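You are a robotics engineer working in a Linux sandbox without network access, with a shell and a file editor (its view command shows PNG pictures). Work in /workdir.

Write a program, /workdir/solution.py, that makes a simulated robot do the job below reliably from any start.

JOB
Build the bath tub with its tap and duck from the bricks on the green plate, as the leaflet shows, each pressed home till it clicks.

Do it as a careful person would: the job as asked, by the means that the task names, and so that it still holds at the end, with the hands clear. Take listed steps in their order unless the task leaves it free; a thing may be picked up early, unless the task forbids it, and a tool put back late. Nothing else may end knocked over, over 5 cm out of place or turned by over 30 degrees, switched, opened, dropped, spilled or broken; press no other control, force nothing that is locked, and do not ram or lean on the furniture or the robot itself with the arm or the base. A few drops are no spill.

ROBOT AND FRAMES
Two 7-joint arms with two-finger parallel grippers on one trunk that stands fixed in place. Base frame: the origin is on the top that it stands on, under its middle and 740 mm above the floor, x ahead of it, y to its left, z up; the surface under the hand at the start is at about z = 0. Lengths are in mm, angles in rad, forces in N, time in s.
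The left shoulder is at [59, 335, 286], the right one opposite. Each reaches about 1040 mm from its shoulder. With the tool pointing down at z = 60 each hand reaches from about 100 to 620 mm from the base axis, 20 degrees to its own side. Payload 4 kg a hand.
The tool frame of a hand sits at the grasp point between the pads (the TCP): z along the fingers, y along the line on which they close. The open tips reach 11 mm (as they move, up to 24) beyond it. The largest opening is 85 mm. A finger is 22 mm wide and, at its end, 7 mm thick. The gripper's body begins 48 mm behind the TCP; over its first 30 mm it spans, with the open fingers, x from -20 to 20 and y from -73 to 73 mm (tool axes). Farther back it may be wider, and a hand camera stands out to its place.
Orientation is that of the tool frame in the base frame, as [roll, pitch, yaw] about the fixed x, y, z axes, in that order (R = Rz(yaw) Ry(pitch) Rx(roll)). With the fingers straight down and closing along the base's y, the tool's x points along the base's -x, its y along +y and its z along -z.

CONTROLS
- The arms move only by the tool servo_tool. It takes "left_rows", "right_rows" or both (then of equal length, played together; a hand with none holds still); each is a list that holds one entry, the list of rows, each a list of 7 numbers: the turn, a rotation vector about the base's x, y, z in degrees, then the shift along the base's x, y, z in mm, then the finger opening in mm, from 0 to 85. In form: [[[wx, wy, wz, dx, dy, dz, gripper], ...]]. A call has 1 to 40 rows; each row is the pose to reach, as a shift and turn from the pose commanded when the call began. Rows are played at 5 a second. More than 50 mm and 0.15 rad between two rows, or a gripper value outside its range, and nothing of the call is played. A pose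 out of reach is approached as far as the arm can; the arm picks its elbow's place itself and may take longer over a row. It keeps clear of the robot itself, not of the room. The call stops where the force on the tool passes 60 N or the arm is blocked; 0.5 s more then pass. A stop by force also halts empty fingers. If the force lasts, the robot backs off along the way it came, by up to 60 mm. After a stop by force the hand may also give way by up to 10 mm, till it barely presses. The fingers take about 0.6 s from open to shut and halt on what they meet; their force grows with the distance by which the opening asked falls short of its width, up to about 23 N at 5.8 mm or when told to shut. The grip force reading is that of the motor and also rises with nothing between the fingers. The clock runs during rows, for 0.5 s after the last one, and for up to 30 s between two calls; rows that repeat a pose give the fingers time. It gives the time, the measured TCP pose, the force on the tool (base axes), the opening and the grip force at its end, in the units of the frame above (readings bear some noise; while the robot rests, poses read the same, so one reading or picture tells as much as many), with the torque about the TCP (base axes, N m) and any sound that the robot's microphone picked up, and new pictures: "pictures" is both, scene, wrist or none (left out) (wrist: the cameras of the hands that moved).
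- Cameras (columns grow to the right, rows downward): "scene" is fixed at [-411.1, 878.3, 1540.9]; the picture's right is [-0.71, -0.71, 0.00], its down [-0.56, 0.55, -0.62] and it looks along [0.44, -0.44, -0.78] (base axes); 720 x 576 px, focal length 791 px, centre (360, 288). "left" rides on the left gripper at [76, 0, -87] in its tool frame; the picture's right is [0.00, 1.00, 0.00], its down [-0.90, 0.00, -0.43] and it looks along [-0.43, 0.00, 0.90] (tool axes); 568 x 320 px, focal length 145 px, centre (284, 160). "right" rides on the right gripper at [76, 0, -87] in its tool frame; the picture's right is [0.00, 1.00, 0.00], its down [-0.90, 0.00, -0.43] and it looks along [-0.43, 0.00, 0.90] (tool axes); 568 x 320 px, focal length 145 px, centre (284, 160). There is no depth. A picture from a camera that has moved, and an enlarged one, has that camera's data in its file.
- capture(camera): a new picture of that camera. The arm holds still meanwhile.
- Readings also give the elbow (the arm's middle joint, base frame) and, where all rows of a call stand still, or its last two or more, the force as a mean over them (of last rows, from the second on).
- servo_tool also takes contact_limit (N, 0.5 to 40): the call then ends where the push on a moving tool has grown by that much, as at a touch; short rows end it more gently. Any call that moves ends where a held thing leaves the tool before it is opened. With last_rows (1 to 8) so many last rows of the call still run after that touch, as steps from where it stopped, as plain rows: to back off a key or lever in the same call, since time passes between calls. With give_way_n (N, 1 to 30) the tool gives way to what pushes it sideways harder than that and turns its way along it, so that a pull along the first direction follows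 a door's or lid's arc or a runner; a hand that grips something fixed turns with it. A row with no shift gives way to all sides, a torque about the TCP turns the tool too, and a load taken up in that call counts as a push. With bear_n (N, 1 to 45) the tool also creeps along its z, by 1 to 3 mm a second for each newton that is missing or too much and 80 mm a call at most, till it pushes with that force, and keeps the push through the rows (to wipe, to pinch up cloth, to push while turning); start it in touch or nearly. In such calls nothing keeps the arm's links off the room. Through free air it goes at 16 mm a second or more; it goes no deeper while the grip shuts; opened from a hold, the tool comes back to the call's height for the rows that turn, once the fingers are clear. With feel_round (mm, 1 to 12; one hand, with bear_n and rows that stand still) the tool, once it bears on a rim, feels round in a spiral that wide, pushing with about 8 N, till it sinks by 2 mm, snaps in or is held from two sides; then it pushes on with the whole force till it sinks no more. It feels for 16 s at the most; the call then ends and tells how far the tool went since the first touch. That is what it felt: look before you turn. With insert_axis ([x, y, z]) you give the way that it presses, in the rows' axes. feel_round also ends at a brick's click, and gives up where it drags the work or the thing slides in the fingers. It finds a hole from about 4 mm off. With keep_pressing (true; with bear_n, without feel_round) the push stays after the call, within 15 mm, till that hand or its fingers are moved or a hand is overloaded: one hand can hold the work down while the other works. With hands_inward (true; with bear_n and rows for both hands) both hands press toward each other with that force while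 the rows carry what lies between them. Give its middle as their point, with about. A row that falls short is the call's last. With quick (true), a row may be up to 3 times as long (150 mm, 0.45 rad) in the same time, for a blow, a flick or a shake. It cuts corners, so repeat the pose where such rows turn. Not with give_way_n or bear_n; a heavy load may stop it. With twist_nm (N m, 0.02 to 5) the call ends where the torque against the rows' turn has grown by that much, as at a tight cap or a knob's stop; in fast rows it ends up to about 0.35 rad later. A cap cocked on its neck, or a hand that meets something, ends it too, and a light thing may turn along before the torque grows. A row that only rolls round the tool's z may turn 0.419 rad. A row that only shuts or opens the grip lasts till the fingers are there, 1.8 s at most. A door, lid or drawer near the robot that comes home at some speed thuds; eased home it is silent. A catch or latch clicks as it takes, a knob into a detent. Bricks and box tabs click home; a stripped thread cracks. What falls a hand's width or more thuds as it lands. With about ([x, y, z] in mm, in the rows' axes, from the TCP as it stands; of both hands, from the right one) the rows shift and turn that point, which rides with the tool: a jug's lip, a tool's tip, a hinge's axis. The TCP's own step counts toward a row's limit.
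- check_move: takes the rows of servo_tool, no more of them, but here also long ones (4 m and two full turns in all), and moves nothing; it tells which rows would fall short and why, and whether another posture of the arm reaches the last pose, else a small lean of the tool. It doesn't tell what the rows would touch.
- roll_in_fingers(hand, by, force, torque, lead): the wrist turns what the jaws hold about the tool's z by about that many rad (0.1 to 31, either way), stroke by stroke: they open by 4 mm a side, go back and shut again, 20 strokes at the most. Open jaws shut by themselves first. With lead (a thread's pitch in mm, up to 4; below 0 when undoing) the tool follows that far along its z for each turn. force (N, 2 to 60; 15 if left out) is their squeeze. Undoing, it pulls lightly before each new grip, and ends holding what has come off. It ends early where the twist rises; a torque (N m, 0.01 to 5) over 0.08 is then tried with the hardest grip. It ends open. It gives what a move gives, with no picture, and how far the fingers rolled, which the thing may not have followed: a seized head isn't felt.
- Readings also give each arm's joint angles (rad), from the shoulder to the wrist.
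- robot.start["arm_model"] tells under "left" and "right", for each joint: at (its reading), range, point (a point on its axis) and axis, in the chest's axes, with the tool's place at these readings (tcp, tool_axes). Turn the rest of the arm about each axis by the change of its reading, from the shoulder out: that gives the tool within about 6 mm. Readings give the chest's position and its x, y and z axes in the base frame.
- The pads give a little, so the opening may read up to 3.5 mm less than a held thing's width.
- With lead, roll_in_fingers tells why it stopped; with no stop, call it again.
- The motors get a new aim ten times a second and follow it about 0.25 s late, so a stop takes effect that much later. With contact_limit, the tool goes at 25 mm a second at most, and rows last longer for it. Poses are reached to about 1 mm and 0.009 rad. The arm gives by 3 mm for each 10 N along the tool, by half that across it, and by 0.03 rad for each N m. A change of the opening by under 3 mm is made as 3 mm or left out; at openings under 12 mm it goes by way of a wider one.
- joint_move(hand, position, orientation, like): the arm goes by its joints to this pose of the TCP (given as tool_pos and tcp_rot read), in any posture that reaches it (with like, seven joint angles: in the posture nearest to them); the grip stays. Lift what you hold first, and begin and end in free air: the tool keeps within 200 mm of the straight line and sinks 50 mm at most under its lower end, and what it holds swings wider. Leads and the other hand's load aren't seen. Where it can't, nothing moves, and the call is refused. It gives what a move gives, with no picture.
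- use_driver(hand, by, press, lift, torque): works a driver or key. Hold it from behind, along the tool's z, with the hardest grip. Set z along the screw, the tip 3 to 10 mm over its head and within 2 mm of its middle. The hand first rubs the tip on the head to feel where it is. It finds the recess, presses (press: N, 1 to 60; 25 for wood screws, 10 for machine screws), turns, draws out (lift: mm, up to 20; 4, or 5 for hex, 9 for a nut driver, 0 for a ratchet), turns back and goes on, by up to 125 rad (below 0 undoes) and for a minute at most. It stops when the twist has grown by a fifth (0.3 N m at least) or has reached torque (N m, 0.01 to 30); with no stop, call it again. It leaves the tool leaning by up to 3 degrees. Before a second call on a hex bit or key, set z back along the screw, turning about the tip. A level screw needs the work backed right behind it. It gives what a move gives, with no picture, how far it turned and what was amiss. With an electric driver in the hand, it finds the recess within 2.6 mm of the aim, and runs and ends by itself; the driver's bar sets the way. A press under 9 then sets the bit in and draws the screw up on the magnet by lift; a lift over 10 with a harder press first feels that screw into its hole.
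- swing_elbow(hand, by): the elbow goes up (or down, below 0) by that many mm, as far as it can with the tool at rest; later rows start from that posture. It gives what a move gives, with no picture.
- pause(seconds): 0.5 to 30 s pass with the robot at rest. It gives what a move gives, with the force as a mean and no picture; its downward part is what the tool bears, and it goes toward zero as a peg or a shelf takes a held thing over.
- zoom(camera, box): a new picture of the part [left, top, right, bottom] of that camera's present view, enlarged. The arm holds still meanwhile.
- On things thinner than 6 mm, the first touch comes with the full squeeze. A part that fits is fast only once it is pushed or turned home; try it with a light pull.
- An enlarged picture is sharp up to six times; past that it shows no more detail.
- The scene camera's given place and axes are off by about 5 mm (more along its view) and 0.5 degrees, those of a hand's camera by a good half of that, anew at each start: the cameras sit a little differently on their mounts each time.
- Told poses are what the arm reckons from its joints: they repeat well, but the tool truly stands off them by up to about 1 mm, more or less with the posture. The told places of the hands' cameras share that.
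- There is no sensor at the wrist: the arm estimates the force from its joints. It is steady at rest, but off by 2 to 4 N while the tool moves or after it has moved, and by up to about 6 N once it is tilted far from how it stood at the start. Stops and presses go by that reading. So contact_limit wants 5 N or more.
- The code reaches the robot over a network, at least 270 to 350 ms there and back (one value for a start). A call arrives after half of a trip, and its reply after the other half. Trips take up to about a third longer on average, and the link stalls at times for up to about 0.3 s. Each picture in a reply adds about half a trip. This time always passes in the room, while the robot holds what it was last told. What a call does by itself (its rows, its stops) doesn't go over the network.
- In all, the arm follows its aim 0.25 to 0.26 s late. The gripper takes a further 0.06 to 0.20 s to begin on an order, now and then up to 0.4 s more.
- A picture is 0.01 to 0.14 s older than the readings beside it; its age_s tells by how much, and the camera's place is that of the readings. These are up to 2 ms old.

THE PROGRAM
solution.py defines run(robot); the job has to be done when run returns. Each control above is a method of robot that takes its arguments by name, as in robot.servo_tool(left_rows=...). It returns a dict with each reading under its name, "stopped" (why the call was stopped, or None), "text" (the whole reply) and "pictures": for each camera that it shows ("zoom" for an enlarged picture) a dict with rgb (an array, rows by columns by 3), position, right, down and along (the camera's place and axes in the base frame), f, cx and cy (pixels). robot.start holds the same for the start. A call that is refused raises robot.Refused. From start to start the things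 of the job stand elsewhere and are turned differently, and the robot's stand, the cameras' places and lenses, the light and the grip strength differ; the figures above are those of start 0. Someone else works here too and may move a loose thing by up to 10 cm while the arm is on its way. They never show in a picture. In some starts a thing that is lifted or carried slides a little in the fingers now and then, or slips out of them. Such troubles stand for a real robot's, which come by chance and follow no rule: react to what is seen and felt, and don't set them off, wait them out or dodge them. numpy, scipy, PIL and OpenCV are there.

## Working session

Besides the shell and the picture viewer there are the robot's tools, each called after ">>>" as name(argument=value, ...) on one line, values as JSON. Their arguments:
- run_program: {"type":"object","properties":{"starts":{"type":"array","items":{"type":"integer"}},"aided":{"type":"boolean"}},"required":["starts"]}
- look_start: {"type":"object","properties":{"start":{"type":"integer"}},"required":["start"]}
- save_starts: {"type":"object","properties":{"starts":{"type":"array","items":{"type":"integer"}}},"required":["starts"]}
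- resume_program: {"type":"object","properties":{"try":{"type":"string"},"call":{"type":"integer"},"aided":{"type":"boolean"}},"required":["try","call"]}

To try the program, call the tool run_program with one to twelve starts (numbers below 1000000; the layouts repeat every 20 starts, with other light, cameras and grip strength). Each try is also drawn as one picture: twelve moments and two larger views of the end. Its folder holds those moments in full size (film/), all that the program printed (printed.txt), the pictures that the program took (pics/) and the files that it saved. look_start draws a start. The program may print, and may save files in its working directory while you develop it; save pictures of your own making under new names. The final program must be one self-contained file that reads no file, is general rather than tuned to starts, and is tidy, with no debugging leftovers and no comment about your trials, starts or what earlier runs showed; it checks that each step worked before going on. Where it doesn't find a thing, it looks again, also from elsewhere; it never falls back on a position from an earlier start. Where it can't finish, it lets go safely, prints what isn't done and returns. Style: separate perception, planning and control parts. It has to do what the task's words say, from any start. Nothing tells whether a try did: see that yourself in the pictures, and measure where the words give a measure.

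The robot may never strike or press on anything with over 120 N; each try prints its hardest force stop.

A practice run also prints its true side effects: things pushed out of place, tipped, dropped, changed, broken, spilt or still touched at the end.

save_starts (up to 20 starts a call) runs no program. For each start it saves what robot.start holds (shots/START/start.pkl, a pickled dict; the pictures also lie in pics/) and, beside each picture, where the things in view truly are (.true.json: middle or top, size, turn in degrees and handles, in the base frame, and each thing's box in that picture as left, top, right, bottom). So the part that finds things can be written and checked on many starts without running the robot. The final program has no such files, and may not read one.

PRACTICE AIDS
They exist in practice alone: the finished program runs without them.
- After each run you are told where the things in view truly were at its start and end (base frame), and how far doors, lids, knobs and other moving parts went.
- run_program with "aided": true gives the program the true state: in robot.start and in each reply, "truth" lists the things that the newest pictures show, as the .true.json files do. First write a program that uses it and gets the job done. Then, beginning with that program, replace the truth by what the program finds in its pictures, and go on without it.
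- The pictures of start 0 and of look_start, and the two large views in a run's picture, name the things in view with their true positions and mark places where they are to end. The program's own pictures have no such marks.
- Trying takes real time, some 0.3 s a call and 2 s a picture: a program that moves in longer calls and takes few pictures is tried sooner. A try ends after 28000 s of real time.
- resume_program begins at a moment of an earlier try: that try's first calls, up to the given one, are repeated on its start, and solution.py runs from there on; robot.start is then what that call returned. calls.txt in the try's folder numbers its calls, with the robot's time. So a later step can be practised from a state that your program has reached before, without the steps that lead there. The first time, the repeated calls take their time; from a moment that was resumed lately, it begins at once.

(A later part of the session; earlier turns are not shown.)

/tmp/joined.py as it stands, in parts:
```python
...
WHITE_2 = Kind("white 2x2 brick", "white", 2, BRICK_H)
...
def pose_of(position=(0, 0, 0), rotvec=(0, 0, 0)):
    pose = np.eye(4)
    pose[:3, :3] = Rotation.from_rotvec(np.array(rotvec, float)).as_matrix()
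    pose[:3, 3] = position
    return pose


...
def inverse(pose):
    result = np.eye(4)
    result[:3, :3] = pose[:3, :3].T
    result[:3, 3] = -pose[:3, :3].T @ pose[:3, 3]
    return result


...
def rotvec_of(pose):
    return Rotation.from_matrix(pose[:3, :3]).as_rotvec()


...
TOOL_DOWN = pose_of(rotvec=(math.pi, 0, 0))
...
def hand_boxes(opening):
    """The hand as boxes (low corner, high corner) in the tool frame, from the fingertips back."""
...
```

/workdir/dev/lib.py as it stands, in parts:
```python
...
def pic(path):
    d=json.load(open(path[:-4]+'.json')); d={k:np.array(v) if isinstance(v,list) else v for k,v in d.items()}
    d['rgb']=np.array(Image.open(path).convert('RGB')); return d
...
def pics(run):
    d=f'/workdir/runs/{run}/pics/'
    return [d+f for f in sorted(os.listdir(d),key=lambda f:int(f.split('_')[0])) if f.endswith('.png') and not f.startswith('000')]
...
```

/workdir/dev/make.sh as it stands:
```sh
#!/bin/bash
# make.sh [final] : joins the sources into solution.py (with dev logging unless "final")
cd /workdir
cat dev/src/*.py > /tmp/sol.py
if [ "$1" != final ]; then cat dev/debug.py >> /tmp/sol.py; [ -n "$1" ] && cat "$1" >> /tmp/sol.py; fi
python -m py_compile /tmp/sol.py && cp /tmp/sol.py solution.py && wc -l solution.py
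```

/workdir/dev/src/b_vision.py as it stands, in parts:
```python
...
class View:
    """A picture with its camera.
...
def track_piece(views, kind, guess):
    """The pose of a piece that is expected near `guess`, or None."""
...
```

View /tmp/m0.png

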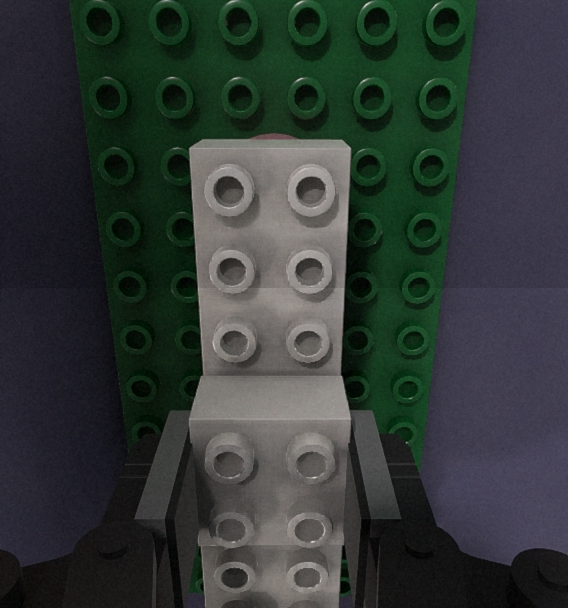

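```bash
cd /workdir && cat >> dev/lib.py <<'E'
def mounts(run):
    out=[]
    for l in open(f'/workdir/runs/{run}/log.txt'):
        m=re.search(r'MOUNT (\[.*?\]) r(\[.*?\])',l)
        if m: out.append(pose_of(eval(m.group(1)),np.radians(eval(m.group(2)))))
    return dict(r=out[0],l=out[1])
def tool_at(run,call):
    last=None
    for l in open(f'/workdir/runs/{run}/log.txt'):
        m=re.match(r'\[(\d+) .*?\]   \. ([lr]) .*? -> (\[.*?\]) yaw(\S+) .* o(\S+) ',l)
        if m and int(m.group(1))<=call: last=m
    return last.group(2),float(last.group(5))
CAM=np.eye(4); CAM[:3,:3]=np.array([[0,1,0],[-0.9,0,-0.43],[-0.43,0,0.9]]).T; CAM[:3,:3]=Rotation.from_matrix(CAM[:3,:3]).as_matrix(); CAM[:3,3]=[76,0,-87]
def views_at(run,call,ordinals):
    side,op=tool_at(run,call); P=pics(run); vs=[]
    for i in ordinals:
        p=pic(P[i-1]); tool=View(p).told@inverse(CAM)
        vs.append(View(p,mounts(run)[side],[(tool,lo-1.5,hi+1.5) for lo,hi in hand_boxes(op)[:-1]]))
    return vs,tool
def show(p): return f"{np.round(p[:3,3],2).tolist()} r{np.round(np.degrees(rotvec_of(p)),1).tolist()}"
E
cat > /tmp/t1.py <<'E'
exec(open('/workdir/dev/lib.py').read())
vs,tool=views_at('013_start0',223,(105,106)); print(show(tool))
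guess=tool@TOOL_DOWN@pose_of((0.14,0.36,-23.2-9.4))
_f=fit_edges
def fit_edges(v,p,pose,*a):
    r=_f(v,p,pose,*a); print('  ',show(inverse(guess)@pose),'->',show(inverse(guess)@r.pose),f'{r.studs:.2f} {r.outline:.2f} {r.samples}'); return r
r=track_piece(vs,WHITE_2,guess); print(None if r is None else show(inverse(guess)@r))
E
python /tmp/t1.py
```

```text
[341.4, 75.96, 81.11] r[-99.9, -148.4, -0.7]
   [0.0, 0.0, 0.0] r[0.0, 0.0, 0.0] -> [2.49, -0.22, 3.22] r[0.1, -3.6, -0.3] 0.13 0.28 147
   [-14.98, -0.1, 2.81] r[-5.5, -5.4, 89.6] -> [-13.59, -0.01, 4.65] r[-4.1, -4.9, 89.4] 0.48 0.06 140
   [-16.68, -0.03, 1.39] r[-4.9, -4.9, 89.6] -> [-13.62, -0.01, 4.62] r[-4.1, -4.9, 89.4] 0.48 0.06 140
   [-14.88, -0.1, 2.88] r[-5.6, -5.5, 89.6] -> [-13.57, -0.01, 4.67] r[-4.1, -4.9, 89.4] 0.48 0.06 140
   [-14.88, -0.11, 2.89] r[-5.6, -5.4, 89.6] -> [-13.56, -0.01, 4.68] r[-4.1, -4.9, 89.4] 0.48 0.06 140
   [-14.89, -0.07, 2.89] r[-5.5, -5.5, 89.5] -> [-13.59, -0.01, 4.65] r[-4.1, -4.9, 89.4] 0.48 0.06 140
   [0.0, 0.0, 4.0] r[0.0, 0.0, 0.0] -> [-1.06, -0.21, 5.49] r[0.1, 2.9, -0.2] 0.64 0.50 144
   [0.0, 0.0, 8.0] r[0.0, 0.0, 0.0] -> [-1.06, -0.21, 5.49] r[0.1, 2.9, -0.2] 0.64 0.50 144
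   [0.0, 0.0, -4.0] r[0.0, 0.0, 0.0] -> [1.81, -0.47, 0.9] r[-1.3, 5.7, 1.0] 0.10 0.18 150
   [0.0, 0.0, -8.0] r[0.0, 0.0, 0.0] -> [1.87, 0.02, -4.81] r[-0.3, -1.0, -2.2] 0.08 0.12 149
   [-4.0, 0.0, 4.0] r[0.0, 0.0, 0.0] -> [-1.06, -0.21, 5.49] r[0.1, 2.9, -0.2] 0.64 0.50 144
   [-4.0, 0.0, 8.0] r[0.0, 0.0, 0.0] -> [0.08, -0.06, 10.75] r[0.2, -5.3, -0.5] 0.12 0.10 135
   [-4.0, 0.0, -4.0] r[0.0, 0.0, 0.0] -> [-6.66, 1.12, -5.03] r[2.6, 2.4, -1.3] 0.08 0.33 147
   [-4.0, 0.0, -8.0] r[0.0, 0.0, 0.0] -> [-1.79, 0.37, -4.67] r[2.8, -0.1, -3.4] 0.08 0.13 148
   [4.0, 0.0, 4.0] r[0.0, 0.0, 0.0] -> [3.86, 0.99, 0.46] r[2.5, -7.7, -2.6] 0.11 0.16 149
   [4.0, 0.0, 8.0] r[0.0, 0.0, 0.0] -> [-1.05, -0.21, 5.5] r[0.1, 2.9, -0.2] 0.64 0.50 144
   [4.0, 0.0, -4.0] r[0.0, 0.0, 0.0] -> [8.38, -4.55, 5.3] r[-11.6, 2.3, 5.7] 0.07 0.39 150
   [4.0, 0.0, -8.0] r[0.0, 0.0, 0.0] -> [4.31, 2.32, -9.8] r[6.8, -0.9, 1.7] 0.08 0.23 152
   [-1.06, -0.21, 5.49] r[0.1, 2.9, -0.2] -> [-1.06, -0.21, 5.49] r[0.1, 2.9, -0.2] 0.64 0.50 144
[-1.06, -0.21, 5.49] r[0.1, 2.9, -0.2]
```

```bash
cd /workdir && dev/make.sh
```

```text
1672 solution.py
```

>>> run_program(starts=[102,103,104,105,106,108,110,111,112,113,114,117])

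```text
start 102: the program ran to its end; ended at 834 s after 506 calls; force stops 0; side effects: none; picture: runs/014_start102/film.png
truly, at the start (base frame, mm): green base plate middle [402.0, 40.0, 11.0], turned 163.0 degrees; pink round brick middle [411.0, 426.0, 12.0], turned 24.0 degrees; pink round brick middle [327.0, -159.0, 18.0], turned 141.0 degrees; white two-by-eight brick middle [406.0, -195.0, 18.0], turned 112.0 degrees; white two-by-four brick middle [433.0, 185.0, 18.0], turned 101.0 degrees; white two-by-two brick middle [344.0, 165.0, 18.0], turned 122.0 degrees; white two-by-four brick middle [334.0, -426.0, 12.0], turned -8.0 degrees; light blue two-by-four building plate middle [180.0, -105.0, 5.0], turned -167.0 degrees; light blue two-by-four building plate middle [460.0, 308.0, 11.0], turned 92.0 degrees; grey round brick middle [119.0, 190.0, 12.0], turned -105.0 degrees; grey two-by-three building plate middle [169.0, 277.0, 5.0], turned 41.0 degrees; yellow two-by-three brick middle [316.0, 417.0, 12.0], turned -136.0 degrees; orange two-by-three building plate middle [276.0, -240.0, 11.0], turned -97.0 degrees; yellow two-by-two brick middle [242.0, 123.0, 18.0], turned -97.0 degrees; brick tub leaflet middle [628.0, 316.0, 133.0], turned -90.0 degrees; purple t-shirt middle [626.0, -272.0, 31.0], its own corners (two of the hem, then the upper outer ends) [[594.0, -283.0, 9.0], [620.0, -290.0, 1.0], [684.0, -358.0, 1.0], [599.0, -172.0, 2.0]], the middle of its top edge [670.0, -255.0, 2.0], 21% lying open
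truly, at the end (base frame, mm): green base plate middle [405.0, 37.0, 11.0], turned 163.0 degrees; pink round brick middle [360.0, 51.0, 24.0], turned -17.0 degrees; pink round brick middle [451.0, 22.0, 24.0], turned 163.0 degrees; white two-by-eight brick middle [405.0, 37.0, 43.0], turned 163.0 degrees; white two-by-four brick middle [360.0, 51.0, 63.0], turned 163.0 degrees; white two-by-two brick middle [405.0, 37.0, 63.0], turned 163.0 degrees; white two-by-four brick middle [451.0, 22.0, 63.0], turned -17.0 degrees; light blue two-by-four building plate middle [451.0, 22.0, 75.0], turned 163.0 degrees; light blue two-by-four building plate middle [390.0, 41.0, 75.0], turned -17.0 degrees; grey round brick middle [344.0, 56.0, 82.0], turned -107.0 degrees; grey round brick middle [344.0, 56.0, 101.0], turned 73.0 degrees; grey two-by-three building plate middle [352.0, 53.0, 114.0], turned -17.0 degrees; yellow two-by-three brick middle [444.0, 25.0, 88.0], turned 163.0 degrees; orange two-by-three building plate middle [428.0, 29.0, 101.0], turned -17.0 degrees; yellow two-by-two brick middle [436.0, 27.0, 114.0], turned -17.0 degrees
The bath tub is built.

start 103: the program ran to its end; ended at 801 s after 501 calls; force stops 0; side effects: none; picture: runs/014_start103/film.png
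truly, at the start (base frame, mm): green base plate middle [323.0, 24.0, 11.0], turned -91.0 degrees; pink round brick middle [352.0, 414.0, 12.0], turned -123.0 degrees; pink round brick middle [272.0, -157.0, 18.0], turned 97.0 degrees; white two-by-eight brick middle [428.0, -248.0, 18.0], turned -129.0 degrees; white two-by-four brick middle [317.0, 234.0, 18.0], turned 92.0 degrees; white two-by-two brick middle [344.0, 151.0, 18.0], turned -84.0 degrees; white two-by-four brick middle [336.0, -357.0, 18.0], turned 75.0 degrees; light blue two-by-four building plate middle [184.0, -170.0, 5.0], turned 96.0 degrees; light blue two-by-four building plate middle [450.0, 309.0, 11.0], turned 91.0 degrees; grey round brick middle [236.0, 94.0, 18.0], turned 138.0 degrees; grey round brick middle [328.0, -257.0, 18.0], turned -168.0 degrees; grey two-by-three building plate middle [203.0, 270.0, 9.0], turned -46.0 degrees; yellow two-by-three brick middle [303.0, 335.0, 18.0], turned 62.0 degrees; orange two-by-three building plate middle [214.0, -250.0, 9.0], turned -80.0 degrees; purple t-shirt middle [626.0, -272.0, 31.0], its own corners (two of the hem, then the upper outer ends) [[594.0, -283.0, 9.0], [620.0, -290.0, 1.0], [684.0, -358.0, 1.0], [599.0, -172.0, 2.0]], the middle of its top edge [670.0, -255.0, 2.0], 21% lying open; brick tub leaflet middle [620.0, 301.0, 133.0], turned -93.0 degrees
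truly, at the end (base frame, mm): green base plate middle [322.0, 24.0, 11.0], turned -91.0 degrees; pink round brick middle [322.0, -24.0, 24.0], turned -1.0 degrees; white two-by-four brick middle [323.0, 72.0, 63.0], turned 89.0 degrees; white two-by-four brick middle [322.0, -24.0, 63.0], turned 89.0 degrees; light blue two-by-four building plate middle [322.0, -24.0, 75.0], turned 89.0 degrees; light blue two-by-four building plate middle [323.0, 40.0, 75.0], turned -91.0 degrees; grey round brick middle [323.0, 88.0, 101.0], turned 179.0 degrees; grey round brick middle [323.0, 88.0, 82.0], turned 179.0 degrees; grey two-by-three building plate middle [203.0, 270.0, 9.0], turned -46.0 degrees; yellow two-by-three brick middle [303.0, 335.0, 18.0], turned 62.0 degrees; orange two-by-three building plate middle [214.0, -250.0, 9.0], turned -79.0 degrees; yellow two-by-two brick middle [185.0, 174.0, 12.0], turned -152.0 degrees
Not done (it would not go home). Still to be built in: grey 2x3 plate, yellow 2x3 brick, orange 2x3 plate, yellow 2x2 brick.

start 104: the program ran to its end; ended at 342 s after 200 calls; force stops 0; side effects: none; picture: runs/014_start104/film.png
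truly, at the start (base frame, mm): green base plate middle [339.0, 52.0, 11.0], turned -41.0 degrees; pink round brick middle [280.0, 424.0, 12.0], turned 75.0 degrees; pink round brick middle [216.0, -176.0, 15.0], turned -167.0 degrees; white two-by-eight brick middle [460.0, -234.0, 18.0], turned -93.0 degrees; white two-by-four brick middle [326.0, 205.0, 18.0], turned 173.0 degrees; white two-by-two brick middle [416.0, 234.0, 18.0], turned 44.0 degrees; white two-by-four brick middle [217.0, -408.0, 12.0], turned 143.0 degrees; light blue two-by-four building plate middle [358.0, -144.0, 11.0], turned -173.0 degrees; light blue two-by-four building plate middle [488.0, 316.0, 11.0], turned -95.0 degrees; grey round brick middle [257.0, 242.0, 18.0], turned 92.0 degrees; grey round brick middle [331.0, -397.0, 12.0], turned -124.0 degrees; grey two-by-three building plate middle [179.0, 330.0, 5.0], turned 4.0 degrees; yellow two-by-three brick middle [278.0, 332.0, 18.0], turned -6.0 degrees; orange two-by-three building plate middle [259.0, -284.0, 11.0], turned 4.0 degrees; yellow two-by-two brick middle [186.0, 107.0, 12.0], turned 89.0 degrees; play board middle [360.0, 0.0, 3.0], turned -90.0 degrees
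truly, at the end (base frame, mm): green base plate middle [339.0, 52.0, 11.0], turned -41.0 degrees; pink round brick middle [280.0, 424.0, 12.0], turned 75.0 degrees; pink round brick middle [216.0, -176.0, 15.0], turned -167.0 degrees; white two-by-eight brick middle [460.0, -234.0, 18.0], turned -93.0 degrees; white two-by-four brick middle [326.0, 205.0, 18.0], turned 172.0 degrees; white two-by-two brick middle [416.0, 234.0, 18.0], turned 44.0 degrees; white two-by-four brick middle [217.0, -408.0, 12.0], turned 143.0 degrees; light blue two-by-four building plate middle [358.0, -144.0, 11.0], turned -173.0 degrees; light blue two-by-four building plate middle [488.0, 316.0, 11.0], turned -95.0 degrees; grey round brick middle [257.0, 242.0, 18.0], turned 92.0 degrees; grey round brick middle [331.0, -397.0, 12.0], turned -124.0 degrees; grey two-by-three building plate middle [179.0, 330.0, 5.0], turned 4.0 degrees; yellow two-by-three brick middle [278.0, 332.0, 18.0], turned -7.0 degrees; orange two-by-three building plate middle [259.0, -284.0, 11.0], turned 4.0 degrees; yellow two-by-two brick middle [186.0, 107.0, 12.0], turned 89.0 degrees
Not done (the pink round brick is not where it was). Still to be built in: pink round brick, pink round brick, white 2x8 brick, white 2x4 brick, white 2x2 brick, white 2x4 brick, light blue 2x4 plate, light blue 2x4 plate, grey round brick, grey round brick, grey 2x3 plate, yellow 2x3 brick, orange 2x3 plate, yellow 2x2 brick.

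start 105: the program ran to its end; ended at 487 s after 310 calls; force stops 0; side effects: none; picture: runs/014_start105/film.png
truly, at the start (base frame, mm): green base plate middle [372.0, 132.0, 11.0], turned -165.0 degrees; pink round brick middle [319.0, 552.0, 12.0], turned -82.0 degrees; pink round brick middle [201.0, -25.0, 12.0], turned -103.0 degrees; white two-by-eight brick middle [418.0, -116.0, 18.0], turned -156.0 degrees; white two-by-four brick middle [439.0, 335.0, 18.0], turned 85.0 degrees; white two-by-two brick middle [385.0, 259.0, 18.0], turned 2.0 degrees; white two-by-four brick middle [273.0, -329.0, 12.0], turned -135.0 degrees; light blue two-by-four building plate middle [189.0, -85.0, 5.0], turned -16.0 degrees; light blue two-by-four building plate middle [449.0, 424.0, 11.0], turned -161.0 degrees; grey round brick middle [272.0, 265.0, 18.0], turned -89.0 degrees; grey round brick middle [264.0, -204.0, 18.0], turned 79.0 degrees; grey two-by-three building plate middle [172.0, 424.0, 5.0], turned 8.0 degrees; yellow two-by-three brick middle [364.0, 408.0, 18.0], turned -153.0 degrees; orange two-by-three building plate middle [269.0, -156.0, 11.0], turned 2.0 degrees; yellow two-by-two brick middle [185.0, 260.0, 12.0], turned -70.0 degrees; brick tub leaflet middle [618.0, 433.0, 133.0], turned -90.0 degrees
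truly, at the end (base frame, mm): green base plate middle [303.0, -67.0, 24.0], turned 105.0 degrees; pink round brick middle [313.0, -113.0, 40.0], turned 105.0 degrees; pink round brick middle [288.0, -22.0, 36.0], turned 107.0 degrees; white two-by-eight brick middle [418.0, -116.0, 18.0], turned -156.0 degrees; white two-by-four brick middle [439.0, 335.0, 18.0], turned 85.0 degrees; white two-by-two brick middle [385.0, 259.0, 18.0], turned 3.0 degrees; white two-by-four brick middle [273.0, -329.0, 12.0], turned -135.0 degrees; light blue two-by-four building plate middle [189.0, -85.0, 5.0], turned -16.0 degrees; light blue two-by-four building plate middle [449.0, 424.0, 11.0], turned -161.0 degrees; grey round brick middle [272.0, 265.0, 18.0], turned -89.0 degrees; grey round brick middle [264.0, -204.0, 18.0], turned 79.0 degrees; grey two-by-three building plate middle [172.0, 424.0, 5.0], turned 8.0 degrees; yellow two-by-three brick middle [364.0, 408.0, 18.0], turned -154.0 degrees; orange two-by-three building plate middle [269.0, -156.0, 11.0], turned 2.0 degrees; yellow two-by-two brick middle [185.0, 260.0, 12.0], turned -70.0 degrees
Not done (it would not go home). Still to be built in: pink round brick, white 2x8 brick, white 2x4 brick, white 2x2 brick, white 2x4 brick, light blue 2x4 plate, light blue 2x4 plate, grey round brick, grey round brick, grey 2x3 plate, yellow 2x3 brick, orange 2x3 plate, yellow 2x2 brick.

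start 106: the program ran to its end; ended at 798 s after 486 calls; force stops 0; side effects: none; picture: runs/014_start106/film.png
truly, at the start (base frame, mm): green base plate middle [406.0, -16.0, 11.0], turned -32.0 degrees; pink round brick middle [292.0, 303.0, 18.0], turned 4.0 degrees; pink round brick middle [198.0, -131.0, 12.0], turned -171.0 degrees; white two-by-eight brick middle [430.0, -278.0, 18.0], turned 165.0 degrees; white two-by-four brick middle [373.0, 161.0, 18.0], turned -107.0 degrees; white two-by-two brick middle [437.0, 199.0, 18.0], turned 74.0 degrees; white two-by-four brick middle [319.0, -280.0, 18.0], turned 87.0 degrees; light blue two-by-four building plate middle [318.0, -186.0, 11.0], turned 91.0 degrees; light blue two-by-four building plate middle [450.0, 309.0, 11.0], turned 91.0 degrees; grey round brick middle [241.0, 137.0, 18.0], turned 134.0 degrees; grey round brick middle [303.0, -367.0, 15.0], turned -21.0 degrees; grey two-by-three building plate middle [158.0, 315.0, 5.0], turned 136.0 degrees; yellow two-by-three brick middle [370.0, 380.0, 15.0], turned -122.0 degrees; orange two-by-three building plate middle [220.0, -285.0, 10.0], turned 33.0 degrees; yellow two-by-two brick middle [200.0, 36.0, 12.0], turned 11.0 degrees; purple t-shirt middle [626.0, -272.0, 31.0], its own corners (two of the hem, then the upper outer ends) [[594.0, -283.0, 9.0], [620.0, -290.0, 1.0], [684.0, -358.0, 1.0], [599.0, -172.0, 2.0]], the middle of its top edge [670.0, -255.0, 2.0], 21% lying open
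truly, at the end (base frame, mm): green base plate middle [409.0, -15.0, 11.0], turned -31.0 degrees; pink round brick middle [450.0, -40.0, 24.0], turned 59.0 degrees; pink round brick middle [368.0, 9.0, 24.0], turned 149.0 degrees; white two-by-eight brick middle [409.0, -15.0, 43.0], turned 149.0 degrees; white two-by-four brick middle [368.0, 10.0, 63.0], turned 149.0 degrees; white two-by-two brick middle [409.0, -15.0, 63.0], turned 59.0 degrees; white two-by-four brick middle [450.0, -40.0, 63.0], turned 149.0 degrees; light blue two-by-four building plate middle [395.0, -7.0, 75.0], turned 149.0 degrees; light blue two-by-four building plate middle [450.0, -40.0, 75.0], turned 149.0 degrees; grey round brick middle [354.0, 18.0, 101.0], turned 149.0 degrees; grey round brick middle [354.0, 18.0, 82.0], turned -31.0 degrees; grey two-by-three building plate middle [361.0, 14.0, 114.0], turned 149.0 degrees; yellow two-by-three brick middle [443.0, -36.0, 88.0], turned 149.0 degrees; orange two-by-three building plate middle [429.0, -28.0, 101.0], turned -31.0 degrees; yellow two-by-two brick middle [436.0, -32.0, 114.0], turned 59.0 degrees
The bath tub is built.

start 108: the program ran to its end; ended at 897 s after 554 calls; force stops 0; side effects: none; picture: runs/014_start108/film.png
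truly, at the start (base frame, mm): green base plate middle [367.0, -10.0, 11.0], turned 136.0 degrees; pink round brick middle [299.0, 447.0, 12.0], turned -177.0 degrees; pink round brick middle [252.0, -184.0, 18.0], turned -10.0 degrees; white two-by-eight brick middle [388.0, -313.0, 18.0], turned 85.0 degrees; white two-by-four brick middle [372.0, 250.0, 18.0], turned -179.0 degrees; white two-by-two brick middle [369.0, 149.0, 18.0], turned 30.0 degrees; white two-by-four brick middle [246.0, -245.0, 18.0], turned 26.0 degrees; light blue two-by-four building plate middle [318.0, -186.0, 11.0], turned 91.0 degrees; light blue two-by-four building plate middle [450.0, 309.0, 11.0], turned 91.0 degrees; grey round brick middle [203.0, -59.0, 12.0], turned -123.0 degrees; grey round brick middle [297.0, -361.0, 16.0], turned -147.0 degrees; grey two-by-three building plate middle [161.0, 288.0, 5.0], turned 38.0 degrees; yellow two-by-three brick middle [405.0, 422.0, 12.0], turned -9.0 degrees; orange two-by-three building plate middle [211.0, -364.0, 9.0], turned 178.0 degrees; yellow two-by-two brick middle [212.0, 123.0, 15.0], turned 120.0 degrees; brick tub leaflet middle [611.0, 312.0, 133.0], turned -90.0 degrees
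truly, at the end (base frame, mm): green base plate middle [368.0, -13.0, 11.0], turned 136.0 degrees; pink round brick middle [403.0, -46.0, 24.0], turned 136.0 degrees; pink round brick middle [334.0, 21.0, 24.0], turned 46.0 degrees; white two-by-eight brick middle [368.0, -13.0, 43.0], turned 136.0 degrees; white two-by-four brick middle [334.0, 21.0, 63.0], turned 136.0 degrees; white two-by-two brick middle [368.0, -13.0, 63.0], turned 46.0 degrees; white two-by-four brick middle [403.0, -46.0, 63.0], turned 136.0 degrees; light blue two-by-four building plate middle [357.0, -1.0, 75.0], turned 136.0 degrees; light blue two-by-four building plate middle [403.0, -46.0, 75.0], turned 136.0 degrees; grey round brick middle [322.0, 32.0, 82.0], turned -134.0 degrees; grey round brick middle [322.0, 32.0, 101.0], turned -44.0 degrees; grey two-by-three building plate middle [328.0, 27.0, 114.0], turned 136.0 degrees; yellow two-by-three brick middle [397.0, -40.0, 88.0], turned -44.0 degrees; orange two-by-three building plate middle [386.0, -29.0, 101.0], turned 136.0 degrees; yellow two-by-two brick middle [392.0, -35.0, 114.0], turned 136.0 degrees
The bath tub is built.

start 110: the program ran to its end; ended at 729 s after 462 calls; force stops 0; side effects: none; picture: runs/014_start110/film.png
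truly, at the start (base frame, mm): green base plate middle [376.0, 6.0, 11.0], turned 10.0 degrees; pink round brick middle [351.0, 390.0, 12.0], turned 76.0 degrees; pink round brick middle [249.0, -136.0, 18.0], turned 166.0 degrees; white two-by-eight brick middle [472.0, -209.0, 18.0], turned -86.0 degrees; white two-by-four brick middle [376.0, 155.0, 18.0], turned 99.0 degrees; white two-by-two brick middle [302.0, 157.0, 18.0], turned -74.0 degrees; white two-by-four brick middle [348.0, -350.0, 18.0], turned -121.0 degrees; light blue two-by-four building plate middle [257.0, -190.0, 11.0], turned -168.0 degrees; light blue two-by-four building plate middle [469.0, 319.0, 11.0], turned -102.0 degrees; grey round brick middle [206.0, 36.0, 12.0], turned 78.0 degrees; grey round brick middle [237.0, -421.0, 12.0], turned 1.0 degrees; grey two-by-three building plate middle [160.0, 348.0, 5.0], turned 80.0 degrees; yellow two-by-three brick middle [382.0, 316.0, 18.0], turned 91.0 degrees; orange two-by-three building plate middle [257.0, -256.0, 11.0], turned 138.0 degrees; yellow two-by-two brick middle [251.0, 138.0, 18.0], turned 1.0 degrees; brick tub leaflet middle [622.0, 312.0, 133.0], turned -88.0 degrees
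truly, at the end (base frame, mm): green base plate middle [377.0, 12.0, 11.0], turned 9.0 degrees; pink round brick middle [330.0, 4.0, 24.0], turned 9.0 degrees; pink round brick middle [425.0, 19.0, 24.0], turned -171.0 degrees; white two-by-eight brick middle [377.0, 12.0, 43.0], turned 9.0 degrees; white two-by-four brick middle [330.0, 4.0, 63.0], turned -171.0 degrees; white two-by-two brick middle [377.0, 12.0, 63.0], turned -81.0 degrees; white two-by-four brick middle [425.0, 19.0, 63.0], turned -171.0 degrees; light blue two-by-four building plate middle [425.0, 19.0, 75.0], turned -171.0 degrees; light blue two-by-four building plate middle [361.0, 9.0, 75.0], turned -171.0 degrees; grey round brick middle [314.0, 2.0, 82.0], turned 99.0 degrees; grey round brick middle [314.0, 2.0, 101.0], turned 9.0 degrees; grey two-by-three building plate middle [322.0, 3.0, 114.0], turned 9.0 degrees; yellow two-by-three brick middle [417.0, 18.0, 88.0], turned 9.0 degrees; orange two-by-three building plate middle [401.0, 15.0, 101.0], turned -171.0 degrees; yellow two-by-two brick middle [409.0, 17.0, 114.0], turned -81.0 degrees
The bath tub is built.

start 111: the program ran to its end; ended at 561 s after 371 calls; force stops 0; side effects: tub is still touched; picture: runs/014_start111/film.png
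truly, at the start (base frame, mm): green base plate middle [332.0, 2.0, 11.0], turned 31.0 degrees; pink round brick middle [322.0, 339.0, 18.0], turned 14.0 degrees; pink round brick middle [181.0, -128.0, 12.0], turned 77.0 degrees; white two-by-eight brick middle [397.0, -197.0, 18.0], turned 86.0 degrees; white two-by-four brick middle [340.0, 177.0, 18.0], turned -75.0 degrees; white two-by-two brick middle [400.0, 154.0, 18.0], turned 89.0 degrees; white two-by-four brick middle [252.0, -218.0, 18.0], turned -105.0 degrees; light blue two-by-four building plate middle [292.0, -128.0, 11.0], turned 1.0 degrees; light blue two-by-four building plate middle [459.0, 333.0, 11.0], turned 121.0 degrees; grey round brick middle [186.0, -38.0, 12.0], turned -66.0 degrees; grey round brick middle [312.0, -264.0, 18.0], turned -88.0 degrees; grey two-by-three building plate middle [242.0, 299.0, 11.0], turned -129.0 degrees; yellow two-by-three brick middle [403.0, 405.0, 12.0], turned 11.0 degrees; orange two-by-three building plate middle [358.0, -356.0, 11.0], turned 7.0 degrees; yellow two-by-two brick middle [211.0, 135.0, 15.0], turned -68.0 degrees; brick tub leaflet middle [622.0, 337.0, 133.0], turned -92.0 degrees
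truly, at the end (base frame, mm): green base plate middle [336.0, 0.0, 11.0], turned 31.0 degrees; pink round brick middle [295.0, -25.0, 24.0], turned 31.0 degrees; pink round brick middle [378.0, 24.0, 24.0], turned 31.0 degrees; white two-by-eight brick middle [336.0, 0.0, 43.0], turned -149.0 degrees; white two-by-four brick middle [378.0, 24.0, 63.0], turned 31.0 degrees; white two-by-two brick middle [336.0, 0.0, 63.0], turned 121.0 degrees; white two-by-four brick middle [295.0, -25.0, 63.0], turned 31.0 degrees; light blue two-by-four building plate middle [295.0, -25.0, 75.0], turned 31.0 degrees; light blue two-by-four building plate middle [350.0, 8.0, 75.0], turned -149.0 degrees; grey round brick middle [392.0, 33.0, 82.0], turned -59.0 degrees; grey round brick middle [392.0, 32.0, 101.0], turned -149.0 degrees; grey two-by-three building plate middle [385.0, 29.0, 147.0], turned -150.0 degrees; yellow two-by-three brick middle [403.0, 405.0, 12.0], turned 11.0 degrees; orange two-by-three building plate middle [359.0, -356.0, 11.0], turned 7.0 degrees; yellow two-by-two brick middle [211.0, 135.0, 15.0], turned -68.0 degrees; play board middle [361.0, 0.0, 3.0], turned -90.0 degrees
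The right hand could not be cleared away: there is no free spot for the grey 2x3 plate.
Not done (there is no free spot for the grey 2x3 plate). Still to be built in: grey 2x3 plate, yellow 2x3 brick, orange 2x3 plate, yellow 2x2 brick.

start 112: the program ran to its end; ended at 1189 s after 764 calls; force stops 0; side effects: none; picture: runs/014_start112/film.png
truly, at the start (base frame, mm): green base plate middle [354.0, 41.0, 11.0], turned 160.0 degrees; pink round brick middle [311.0, 498.0, 12.0], turned -144.0 degrees; pink round brick middle [332.0, -76.0, 18.0], turned 28.0 degrees; white two-by-eight brick middle [409.0, -169.0, 18.0], turned -101.0 degrees; white two-by-four brick middle [319.0, 295.0, 18.0], turned 92.0 degrees; white two-by-two brick middle [428.0, 223.0, 18.0], turned 130.0 degrees; white two-by-four brick middle [360.0, -341.0, 12.0], turned 0.0 degrees; light blue two-by-four building plate middle [177.0, -138.0, 5.0], turned -83.0 degrees; light blue two-by-four building plate middle [473.0, 420.0, 10.0], turned 12.0 degrees; grey round brick middle [218.0, 294.0, 16.0], turned -9.0 degrees; grey round brick middle [214.0, -356.0, 12.0], turned 44.0 degrees; grey two-by-three building plate middle [192.0, 483.0, 5.0], turned 20.0 degrees; yellow two-by-three brick middle [271.0, 380.0, 18.0], turned -24.0 degrees; orange two-by-three building plate middle [330.0, -239.0, 11.0], turned -178.0 degrees; yellow two-by-two brick middle [234.0, 203.0, 18.0], turned 101.0 degrees; play board middle [360.0, 50.0, 3.0], turned -90.0 degrees
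truly, at the end (base frame, mm): green base plate middle [362.0, 40.0, 11.0], turned 161.0 degrees; pink round brick middle [317.0, 56.0, 24.0], turned 161.0 degrees; pink round brick middle [407.0, 25.0, 24.0], turned 71.0 degrees; white two-by-eight brick middle [362.0, 40.0, 43.0], turned -19.0 degrees; white two-by-four brick middle [317.0, 56.0, 63.0], turned 161.0 degrees; white two-by-two brick middle [362.0, 40.0, 63.0], turned 71.0 degrees; white two-by-four brick middle [407.0, 25.0, 63.0], turned -19.0 degrees; light blue two-by-four building plate middle [377.0, 35.0, 75.0], turned -19.0 degrees; light blue two-by-four building plate middle [317.0, 55.0, 75.0], turned -19.0 degrees; grey round brick middle [423.0, 20.0, 101.0], turned -19.0 degrees; grey round brick middle [423.0, 19.0, 82.0], turned 71.0 degrees; grey two-by-three building plate middle [415.0, 22.0, 114.0], turned -19.0 degrees; yellow two-by-three brick middle [324.0, 53.0, 88.0], turned -19.0 degrees; orange two-by-three building plate middle [339.0, 48.0, 101.0], turned 161.0 degrees; yellow two-by-two brick middle [332.0, 50.0, 114.0], turned 161.0 degrees
The bath tub is built.

start 113: the program ran to its end; ended at 1031 s after 692 calls; force stops 0; side effects: none; picture: runs/014_start113/film.png
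truly, at the start (base frame, mm): green base plate middle [358.0, 15.0, 11.0], turned 88.0 degrees; pink round brick middle [389.0, 431.0, 12.0], turned -78.0 degrees; pink round brick middle [180.0, -177.0, 12.0], turned -102.0 degrees; white two-by-eight brick middle [391.0, -322.0, 18.0], turned -179.0 degrees; white two-by-four brick middle [334.0, 186.0, 18.0], turned 6.0 degrees; white two-by-two brick middle [413.0, 180.0, 18.0], turned -18.0 degrees; white two-by-four brick middle [265.0, -374.0, 16.0], turned -19.0 degrees; light blue two-by-four building plate middle [357.0, -128.0, 11.0], turned -88.0 degrees; light blue two-by-four building plate middle [468.0, 355.0, 11.0], turned -28.0 degrees; grey round brick middle [230.0, -77.0, 18.0], turned -100.0 degrees; grey round brick middle [309.0, -266.0, 18.0], turned 124.0 degrees; grey two-by-three building plate middle [183.0, 263.0, 5.0], turned 105.0 degrees; yellow two-by-three brick middle [313.0, 336.0, 18.0], turned 84.0 degrees; orange two-by-three building plate middle [202.0, -241.0, 5.0], turned -94.0 degrees; yellow two-by-two brick middle [212.0, 122.0, 16.0], turned 64.0 degrees; play board middle [360.0, 0.0, 3.0], turned -90.0 degrees
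truly, at the end (base frame, mm): green base plate middle [357.0, 16.0, 11.0], turned 88.0 degrees; pink round brick middle [358.0, 64.0, 24.0], turned -92.0 degrees; pink round brick middle [355.0, -32.0, 24.0], turned 178.0 degrees; white two-by-eight brick middle [357.0, 16.0, 43.0], turned -92.0 degrees; white two-by-four brick middle [358.0, 64.0, 63.0], turned 88.0 degrees; white two-by-two brick middle [357.0, 16.0, 63.0], turned -2.0 degrees; white two-by-four brick middle [355.0, -32.0, 63.0], turned 88.0 degrees; light blue two-by-four building plate middle [357.0, 32.0, 75.0], turned -92.0 degrees; light blue two-by-four building plate middle [355.0, -32.0, 75.0], turned -92.0 degrees; grey round brick middle [359.0, 80.0, 82.0], turned -92.0 degrees; grey round brick middle [359.0, 80.0, 101.0], turned 178.0 degrees; grey two-by-three building plate middle [359.0, 72.0, 114.0], turned 88.0 degrees; yellow two-by-three brick middle [355.0, -24.0, 88.0], turned -92.0 degrees; orange two-by-three building plate middle [356.0, -8.0, 101.0], turned -92.0 degrees; yellow two-by-two brick middle [356.0, -16.0, 114.0], turned 88.0 degrees
The bath tub is built.

start 114: the program ran to its end; ended at 380 s after 239 calls; force stops 0; side effects: none; picture: runs/014_start114/film.png
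truly, at the start (base frame, mm): green base plate middle [401.0, -2.0, 11.0], turned -172.0 degrees; pink round brick middle [358.0, 415.0, 12.0], turned -65.0 degrees; pink round brick middle [219.0, -101.0, 15.0], turned 19.0 degrees; white two-by-eight brick middle [381.0, -214.0, 18.0], turned 92.0 degrees; white two-by-four brick middle [330.0, 165.0, 18.0], turned 88.0 degrees; white two-by-two brick middle [435.0, 223.0, 18.0], turned -14.0 degrees; white two-by-four brick middle [349.0, -347.0, 18.0], turned 119.0 degrees; light blue two-by-four building plate middle [318.0, -186.0, 11.0], turned 91.0 degrees; light blue two-by-four building plate middle [450.0, 309.0, 11.0], turned 91.0 degrees; grey round brick middle [250.0, 87.0, 18.0], turned 42.0 degrees; grey round brick middle [203.0, -406.0, 12.0], turned -95.0 degrees; yellow two-by-three brick middle [268.0, 421.0, 12.0], turned 99.0 degrees; orange two-by-three building plate middle [222.0, -280.0, 11.0], turned 18.0 degrees; yellow two-by-two brick middle [245.0, 140.0, 18.0], turned -77.0 degrees; purple t-shirt middle [626.0, -272.0, 31.0], its own corners (two of the hem, then the upper outer ends) [[594.0, -283.0, 9.0], [620.0, -290.0, 1.0], [684.0, -358.0, 1.0], [599.0, -172.0, 2.0]], the middle of its top edge [670.0, -255.0, 2.0], 21% lying open; brick tub leaflet middle [620.0, 310.0, 133.0], turned -90.0 degrees
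truly, at the end (base frame, mm): green base plate middle [401.0, -3.0, 11.0], turned -173.0 degrees; pink round brick middle [354.0, -9.0, 24.0], turned -173.0 degrees; pink round brick middle [219.0, -101.0, 15.0], turned 19.0 degrees; white two-by-eight brick middle [381.0, -214.0, 18.0], turned 92.0 degrees; white two-by-four brick middle [330.0, 165.0, 18.0], turned 88.0 degrees; white two-by-two brick middle [435.0, 223.0, 18.0], turned -14.0 degrees; white two-by-four brick middle [349.0, -347.0, 18.0], turned 119.0 degrees; light blue two-by-four building plate middle [318.0, -186.0, 11.0], turned 91.0 degrees; light blue two-by-four building plate middle [450.0, 309.0, 11.0], turned 91.0 degrees; grey round brick middle [250.0, 87.0, 18.0], turned 42.0 degrees; grey round brick middle [203.0, -406.0, 12.0], turned -95.0 degrees; grey two-by-three building plate middle [160.0, 285.0, 5.0], turned -114.0 degrees; yellow two-by-three brick middle [268.0, 421.0, 12.0], turned 99.0 degrees; orange two-by-three building plate middle [222.0, -280.0, 11.0], turned 18.0 degrees; yellow two-by-two brick middle [245.0, 140.0, 18.0], turned -77.0 degrees
Not done (it would not go home). Still to be built in: pink round brick, white 2x8 brick, white 2x4 brick, white 2x2 brick, white 2x4 brick, light blue 2x4 plate, light blue 2x4 plate, grey round brick, grey round brick, grey 2x3 plate, yellow 2x3 brick, orange 2x3 plate, yellow 2x2 brick.

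start 117: the program ran to its end; ended at 810 s after 509 calls; force stops 0; side effects: none; picture: runs/014_start117/film.png
truly, at the start (base frame, mm): green base plate middle [356.0, 7.0, 11.0], turned -167.0 degrees; pink round brick middle [381.0, 378.0, 12.0], turned -168.0 degrees; pink round brick middle [178.0, -104.0, 12.0], turned -78.0 degrees; white two-by-eight brick middle [417.0, -238.0, 18.0], turned -134.0 degrees; white two-by-four brick middle [377.0, 170.0, 18.0], turned -110.0 degrees; white two-by-two brick middle [315.0, 162.0, 18.0], turned 59.0 degrees; white two-by-four brick middle [304.0, -367.0, 17.0], turned 83.0 degrees; light blue two-by-four building plate middle [284.0, -163.0, 11.0], turned 117.0 degrees; light blue two-by-four building plate middle [476.0, 317.0, 11.0], turned 68.0 degrees; grey round brick middle [219.0, 170.0, 15.0], turned 11.0 degrees; grey round brick middle [362.0, -359.0, 18.0], turned -6.0 degrees; grey two-by-three building plate middle [176.0, 296.0, 5.0], turned 60.0 degrees; yellow two-by-three brick middle [320.0, 415.0, 12.0], turned 112.0 degrees; orange two-by-three building plate middle [210.0, -216.0, 9.0], turned 7.0 degrees; yellow two-by-two brick middle [209.0, 0.0, 15.0], turned 22.0 degrees; brick tub leaflet middle [627.0, 312.0, 133.0], turned -91.0 degrees
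truly, at the end (base frame, mm): green base plate middle [361.0, 9.0, 11.0], turned -166.0 degrees; pink round brick middle [408.0, 20.0, 24.0], turned 104.0 degrees; pink round brick middle [315.0, -2.0, 24.0], turned -77.0 degrees; white two-by-eight brick middle [361.0, 9.0, 43.0], turned -166.0 degrees; white two-by-four brick middle [408.0, 20.0, 63.0], turned -166.0 degrees; white two-by-two brick middle [361.0, 9.0, 63.0], turned 14.0 degrees; white two-by-four brick middle [315.0, -2.0, 63.0], turned -166.0 degrees; light blue two-by-four building plate middle [315.0, -2.0, 75.0], turned -166.0 degrees; light blue two-by-four building plate middle [377.0, 13.0, 76.0], turned 14.0 degrees; grey round brick middle [424.0, 24.0, 101.0], turned 14.0 degrees; grey round brick middle [424.0, 24.0, 82.0], turned 14.0 degrees; grey two-by-three building plate middle [416.0, 22.0, 114.0], turned 14.0 degrees; yellow two-by-three brick middle [322.0, 0.0, 88.0], turned -166.0 degrees; orange two-by-three building plate middle [338.0, 3.0, 101.0], turned 13.0 degrees; yellow two-by-two brick middle [330.0, 2.0, 114.0], turned 13.0 degrees
The bath tub is built.
```

```bash
cd /workdir; python dev/sum.py 014 | cut -c1-1500
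```

```text
014_start102  m0.36 m0.43 V 0:LLsssP!17 1:LLsssP!11 2:LLssssP!18 3:LLsssP!20 4:LLssPsssssPsF!14 5:RRsssP!15 6:LLsssssP!22 7:LLsssssP!27 8:RRssssssssP!12 9:LLD 9:LLssP!18 10:RRD 10:RRsssssP!14 11:LLsssP!16 12:LLssP!22 13:LLsssP!17 END real 1353 cpu 40 t833
014_start103  m0.71 m0.22 V 0:L <59: the pink round brick is not where it was> V 0:LLssssP!10 1:LLsssP!17 2:RRssssP!19 3:RRssssssP!14 4:RRssP!20 5:RRssP!20 6:LLssP!19 7:LLssssP!20 8:LLsssP!11 9:LLssP!16 10:R <343: the grey 2x3 plate is not where it was> V 10:R <363: the grey 2x3 plate is not where it was> V 10:R <383: the grey 2x3 plate is not where it was> V 10:R <403: the grey 2x3 plate is not where it was> V 10:R <423: the grey 2x3 plate is not where it was> V 10:R <443: the grey 2x3 plate is not where it was> V 10:R <463: the grey 2x3 plate is not where it was> V 10:R <483: the grey 2x3 plate is not where it was> V END real 1228 cpu 74 t801
014_start104  m0.65 m0.54 V 0:L <59: the pink round brick is not where it was> V 0:L <79: the pink round brick is not where it was> V 0:L <99: the pink round brick is not where it was> V 0:L <119: the pink round brick is not where it was> V 0:L <139: the pink round brick is not where it was> V 0:L <159: the pink round brick is not where it was> V 0:L <179: the pink round brick is not where it was> V 0:L <199: the pink round brick is not where it was> END real 599 cpu 41 t342
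014_start105  m0.42 m0.56 V 0:LLssP!11 1:L <78: the left arm did not get to its goal> V 1:LLs <106: the pink round brick slipped out of the fingers> V 1:L? <126: no pink round brick is to be had> V 1:L? <146: no pink round brick is to be had> V 1:LL <173: the base plate is not where it was>D V(orange 2x3 plate) V 1:? <212: no pink round brick is to be had> V(orange 2x3 plate) V 1:? <244: no pink round brick is to be had> V(orange 2x3 plate) V 1:? <276: no pink round brick is to be had> V(orange 2x3 plate) V END real 820 cpu 95 t487
014_start106  m0.35 m0.31 V 0:LLssP!18 1:RRsssssssP!9 2:RRsssssP!21 3:RRssP!15 4:RRssP!14 5:LLsssssP!16 6:LLssP!20 7:LLssssPsF!28 8:RRsssPssssP!12 9:RRssssssP!15 10:RRD 10:RRssP!11 11:LLLssssP!17 12:LLsssssP!14 13:LLssP!14 END real 1208 cpu 37 t798
014_start108  m0.58 m0.37 V 0:LLLssssP!10 1:LLssP!16 2:RRsssPsFFF!14F 3:LLsssP!22 4:LLsssssssP!16 5:LLssP!18 6:LLsssssP!16 7:LLssssP!19 8:LLsssP!17 9:R <355: the grey round brick is not where it was> V 9:RRssP!17 10:RRD 10:RRssssssP!21 11:LLssssssP!19 12:LLD 12:LLssP!9 13:RRsssssssP!18 END real 1340 cpu 45 t897
014_start110  m0.28 m0.32 V 0:LLsssP!16 1:LLsssP!16 2:LLsssP!18 3:LLsssP!18 4:LLsssP!17 5:RRssP!21 6:LLssssP!19 7:LLsssssP!21 8:LLsssPsF!13 9:RRD 9:RRsssP!16 10:RRD 10:RRssssP!12 11:LLsssP!16 12:LLssP!9 13:LLsssP!9 END real 1145 cpu 35 t729
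014_start111  m0.37 m0.79 V 0:LLssP!13 1:LLsssP!19 2:LLssssP!20 3:LLssP!17 4:LLsssP!17 5:LLssssP!20 6:LLssssssP!21 7:LLssssP!23 8:LLsssP!16 9:LLssssP!22 10:RRssssssPssD <371: there is no free spot for the grey 2x3 plate>D <371: there is no free spot for the grey 2x3 plate>D <371: there is no free spot for the grey 2x3 plate>D <371: there is no free spot for the grey 2x3 plate>D <371: there is no free spot for the grey 2x3 plate>D <371: there is no free spot for the grey 2x3 plate>D <371: there is no free spot for the grey 2x3 plate>D <371: there is no free spot for the grey 2x3 plate>D <371: there is no free spot for the grey 2x3 plate>D <371: there is no free spot for the grey 2x3 plate>D <371: there is no free spot for the grey 2x3 plate>D <371: there is no free spot for the grey 2x3 plate>D <371: there is no free spot for the grey 2x3 plate>D <371: there is no free spot for the grey 2x3 plate>D <371: there is no free spot for the grey 2x3 plate>D <371: there is no free spot for the grey 2x3 plate>D <371: there is no free spot for the grey 2x3 plate> END real 1088 cpu 38 t561
014_start112  m0.44 m0.48 V(grey 2x3 plate) V 0:RRssP!10 1:LLssssP!17 2:LLsssP!22 3:RRssssP!18 4:LLssssssssD 4:LLsssssP!9 5:LL <261: the white 2x4 brick slipped out of the fingers> V(grey 2x3 plate) V 5:LLsssssP!19 6:LLssssPsF!39F 7:LLD 7:LLssssssP!20 8:LLssssssP!15 9:RRR <479: the fingers did not get down to the grey round brick> V(grey 2x3 plate) V 9:RRssssssssD 9:RRssssssssP!16 10:LLD 10:LL <616: the grey 2x3 plate slipped out of the fingers> V 10:LLsssP!9 11:LLD 11:LLssssP!13 12:LLssssP!16 13:RRssssssP!16 END real 1893 cpu 99 t1189
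014_start113  m0.26 m0.53 V 0:LLsssP!12 1:LLsssssP!16 2:RRsssP!18 3:RRsssP!14 4:RRsssP!15 5:RRD 5:RRssssP!22 6:RRsssssPsF!19F 7:LLssssPsF!24 8:LLssPsssssssssPsssssssPssssssPssD 8:LLsssssssPssssPssssPssssPsF!26 9:LLssP!18 10:RRsssssssP!15 11:LLsssssP!15 12:LLD 12:LLssP!17 13:RRsssssP!15 END real 1624 cpu 54 t1031
014_start114  m0.43 m0.43 V 0:LLssP!13 1:L <81: the pink round brick is not where it was> V 1:L <101: the pink round brick is not where it was> V 1:L <121: the pink round brick is not where it was> V 1:L <141: the pink round brick is not where it was> V 1:L <161: the pink round brick is not where it was> V 1:L <181: the pink round brick is not where it was> V 1:L <201: the pink round brick is not where it was> V 1:L <221: the pink round brick is not where it was> V END real 720 cpu 53 t379
014_start117  m0.25 m0.57 V 0:LLsssP!10 1:LLsssssP!16 2:RRssssP!20 3:RRsssP!17 4:RRssssssssP!11 5:RRssP!16 6:LLssP!17 7:LLssssssP!24 8:RRssP!15 9:RRssssssssP!13 10:RRD 10:RRssssP!14 11:L <398: the yellow 2x3 brick is not where it was> V 11:LLsssssP!14 12:LLsssP!14 13:LLsssPsF!22 END real 1255 cpu 45 t810
```

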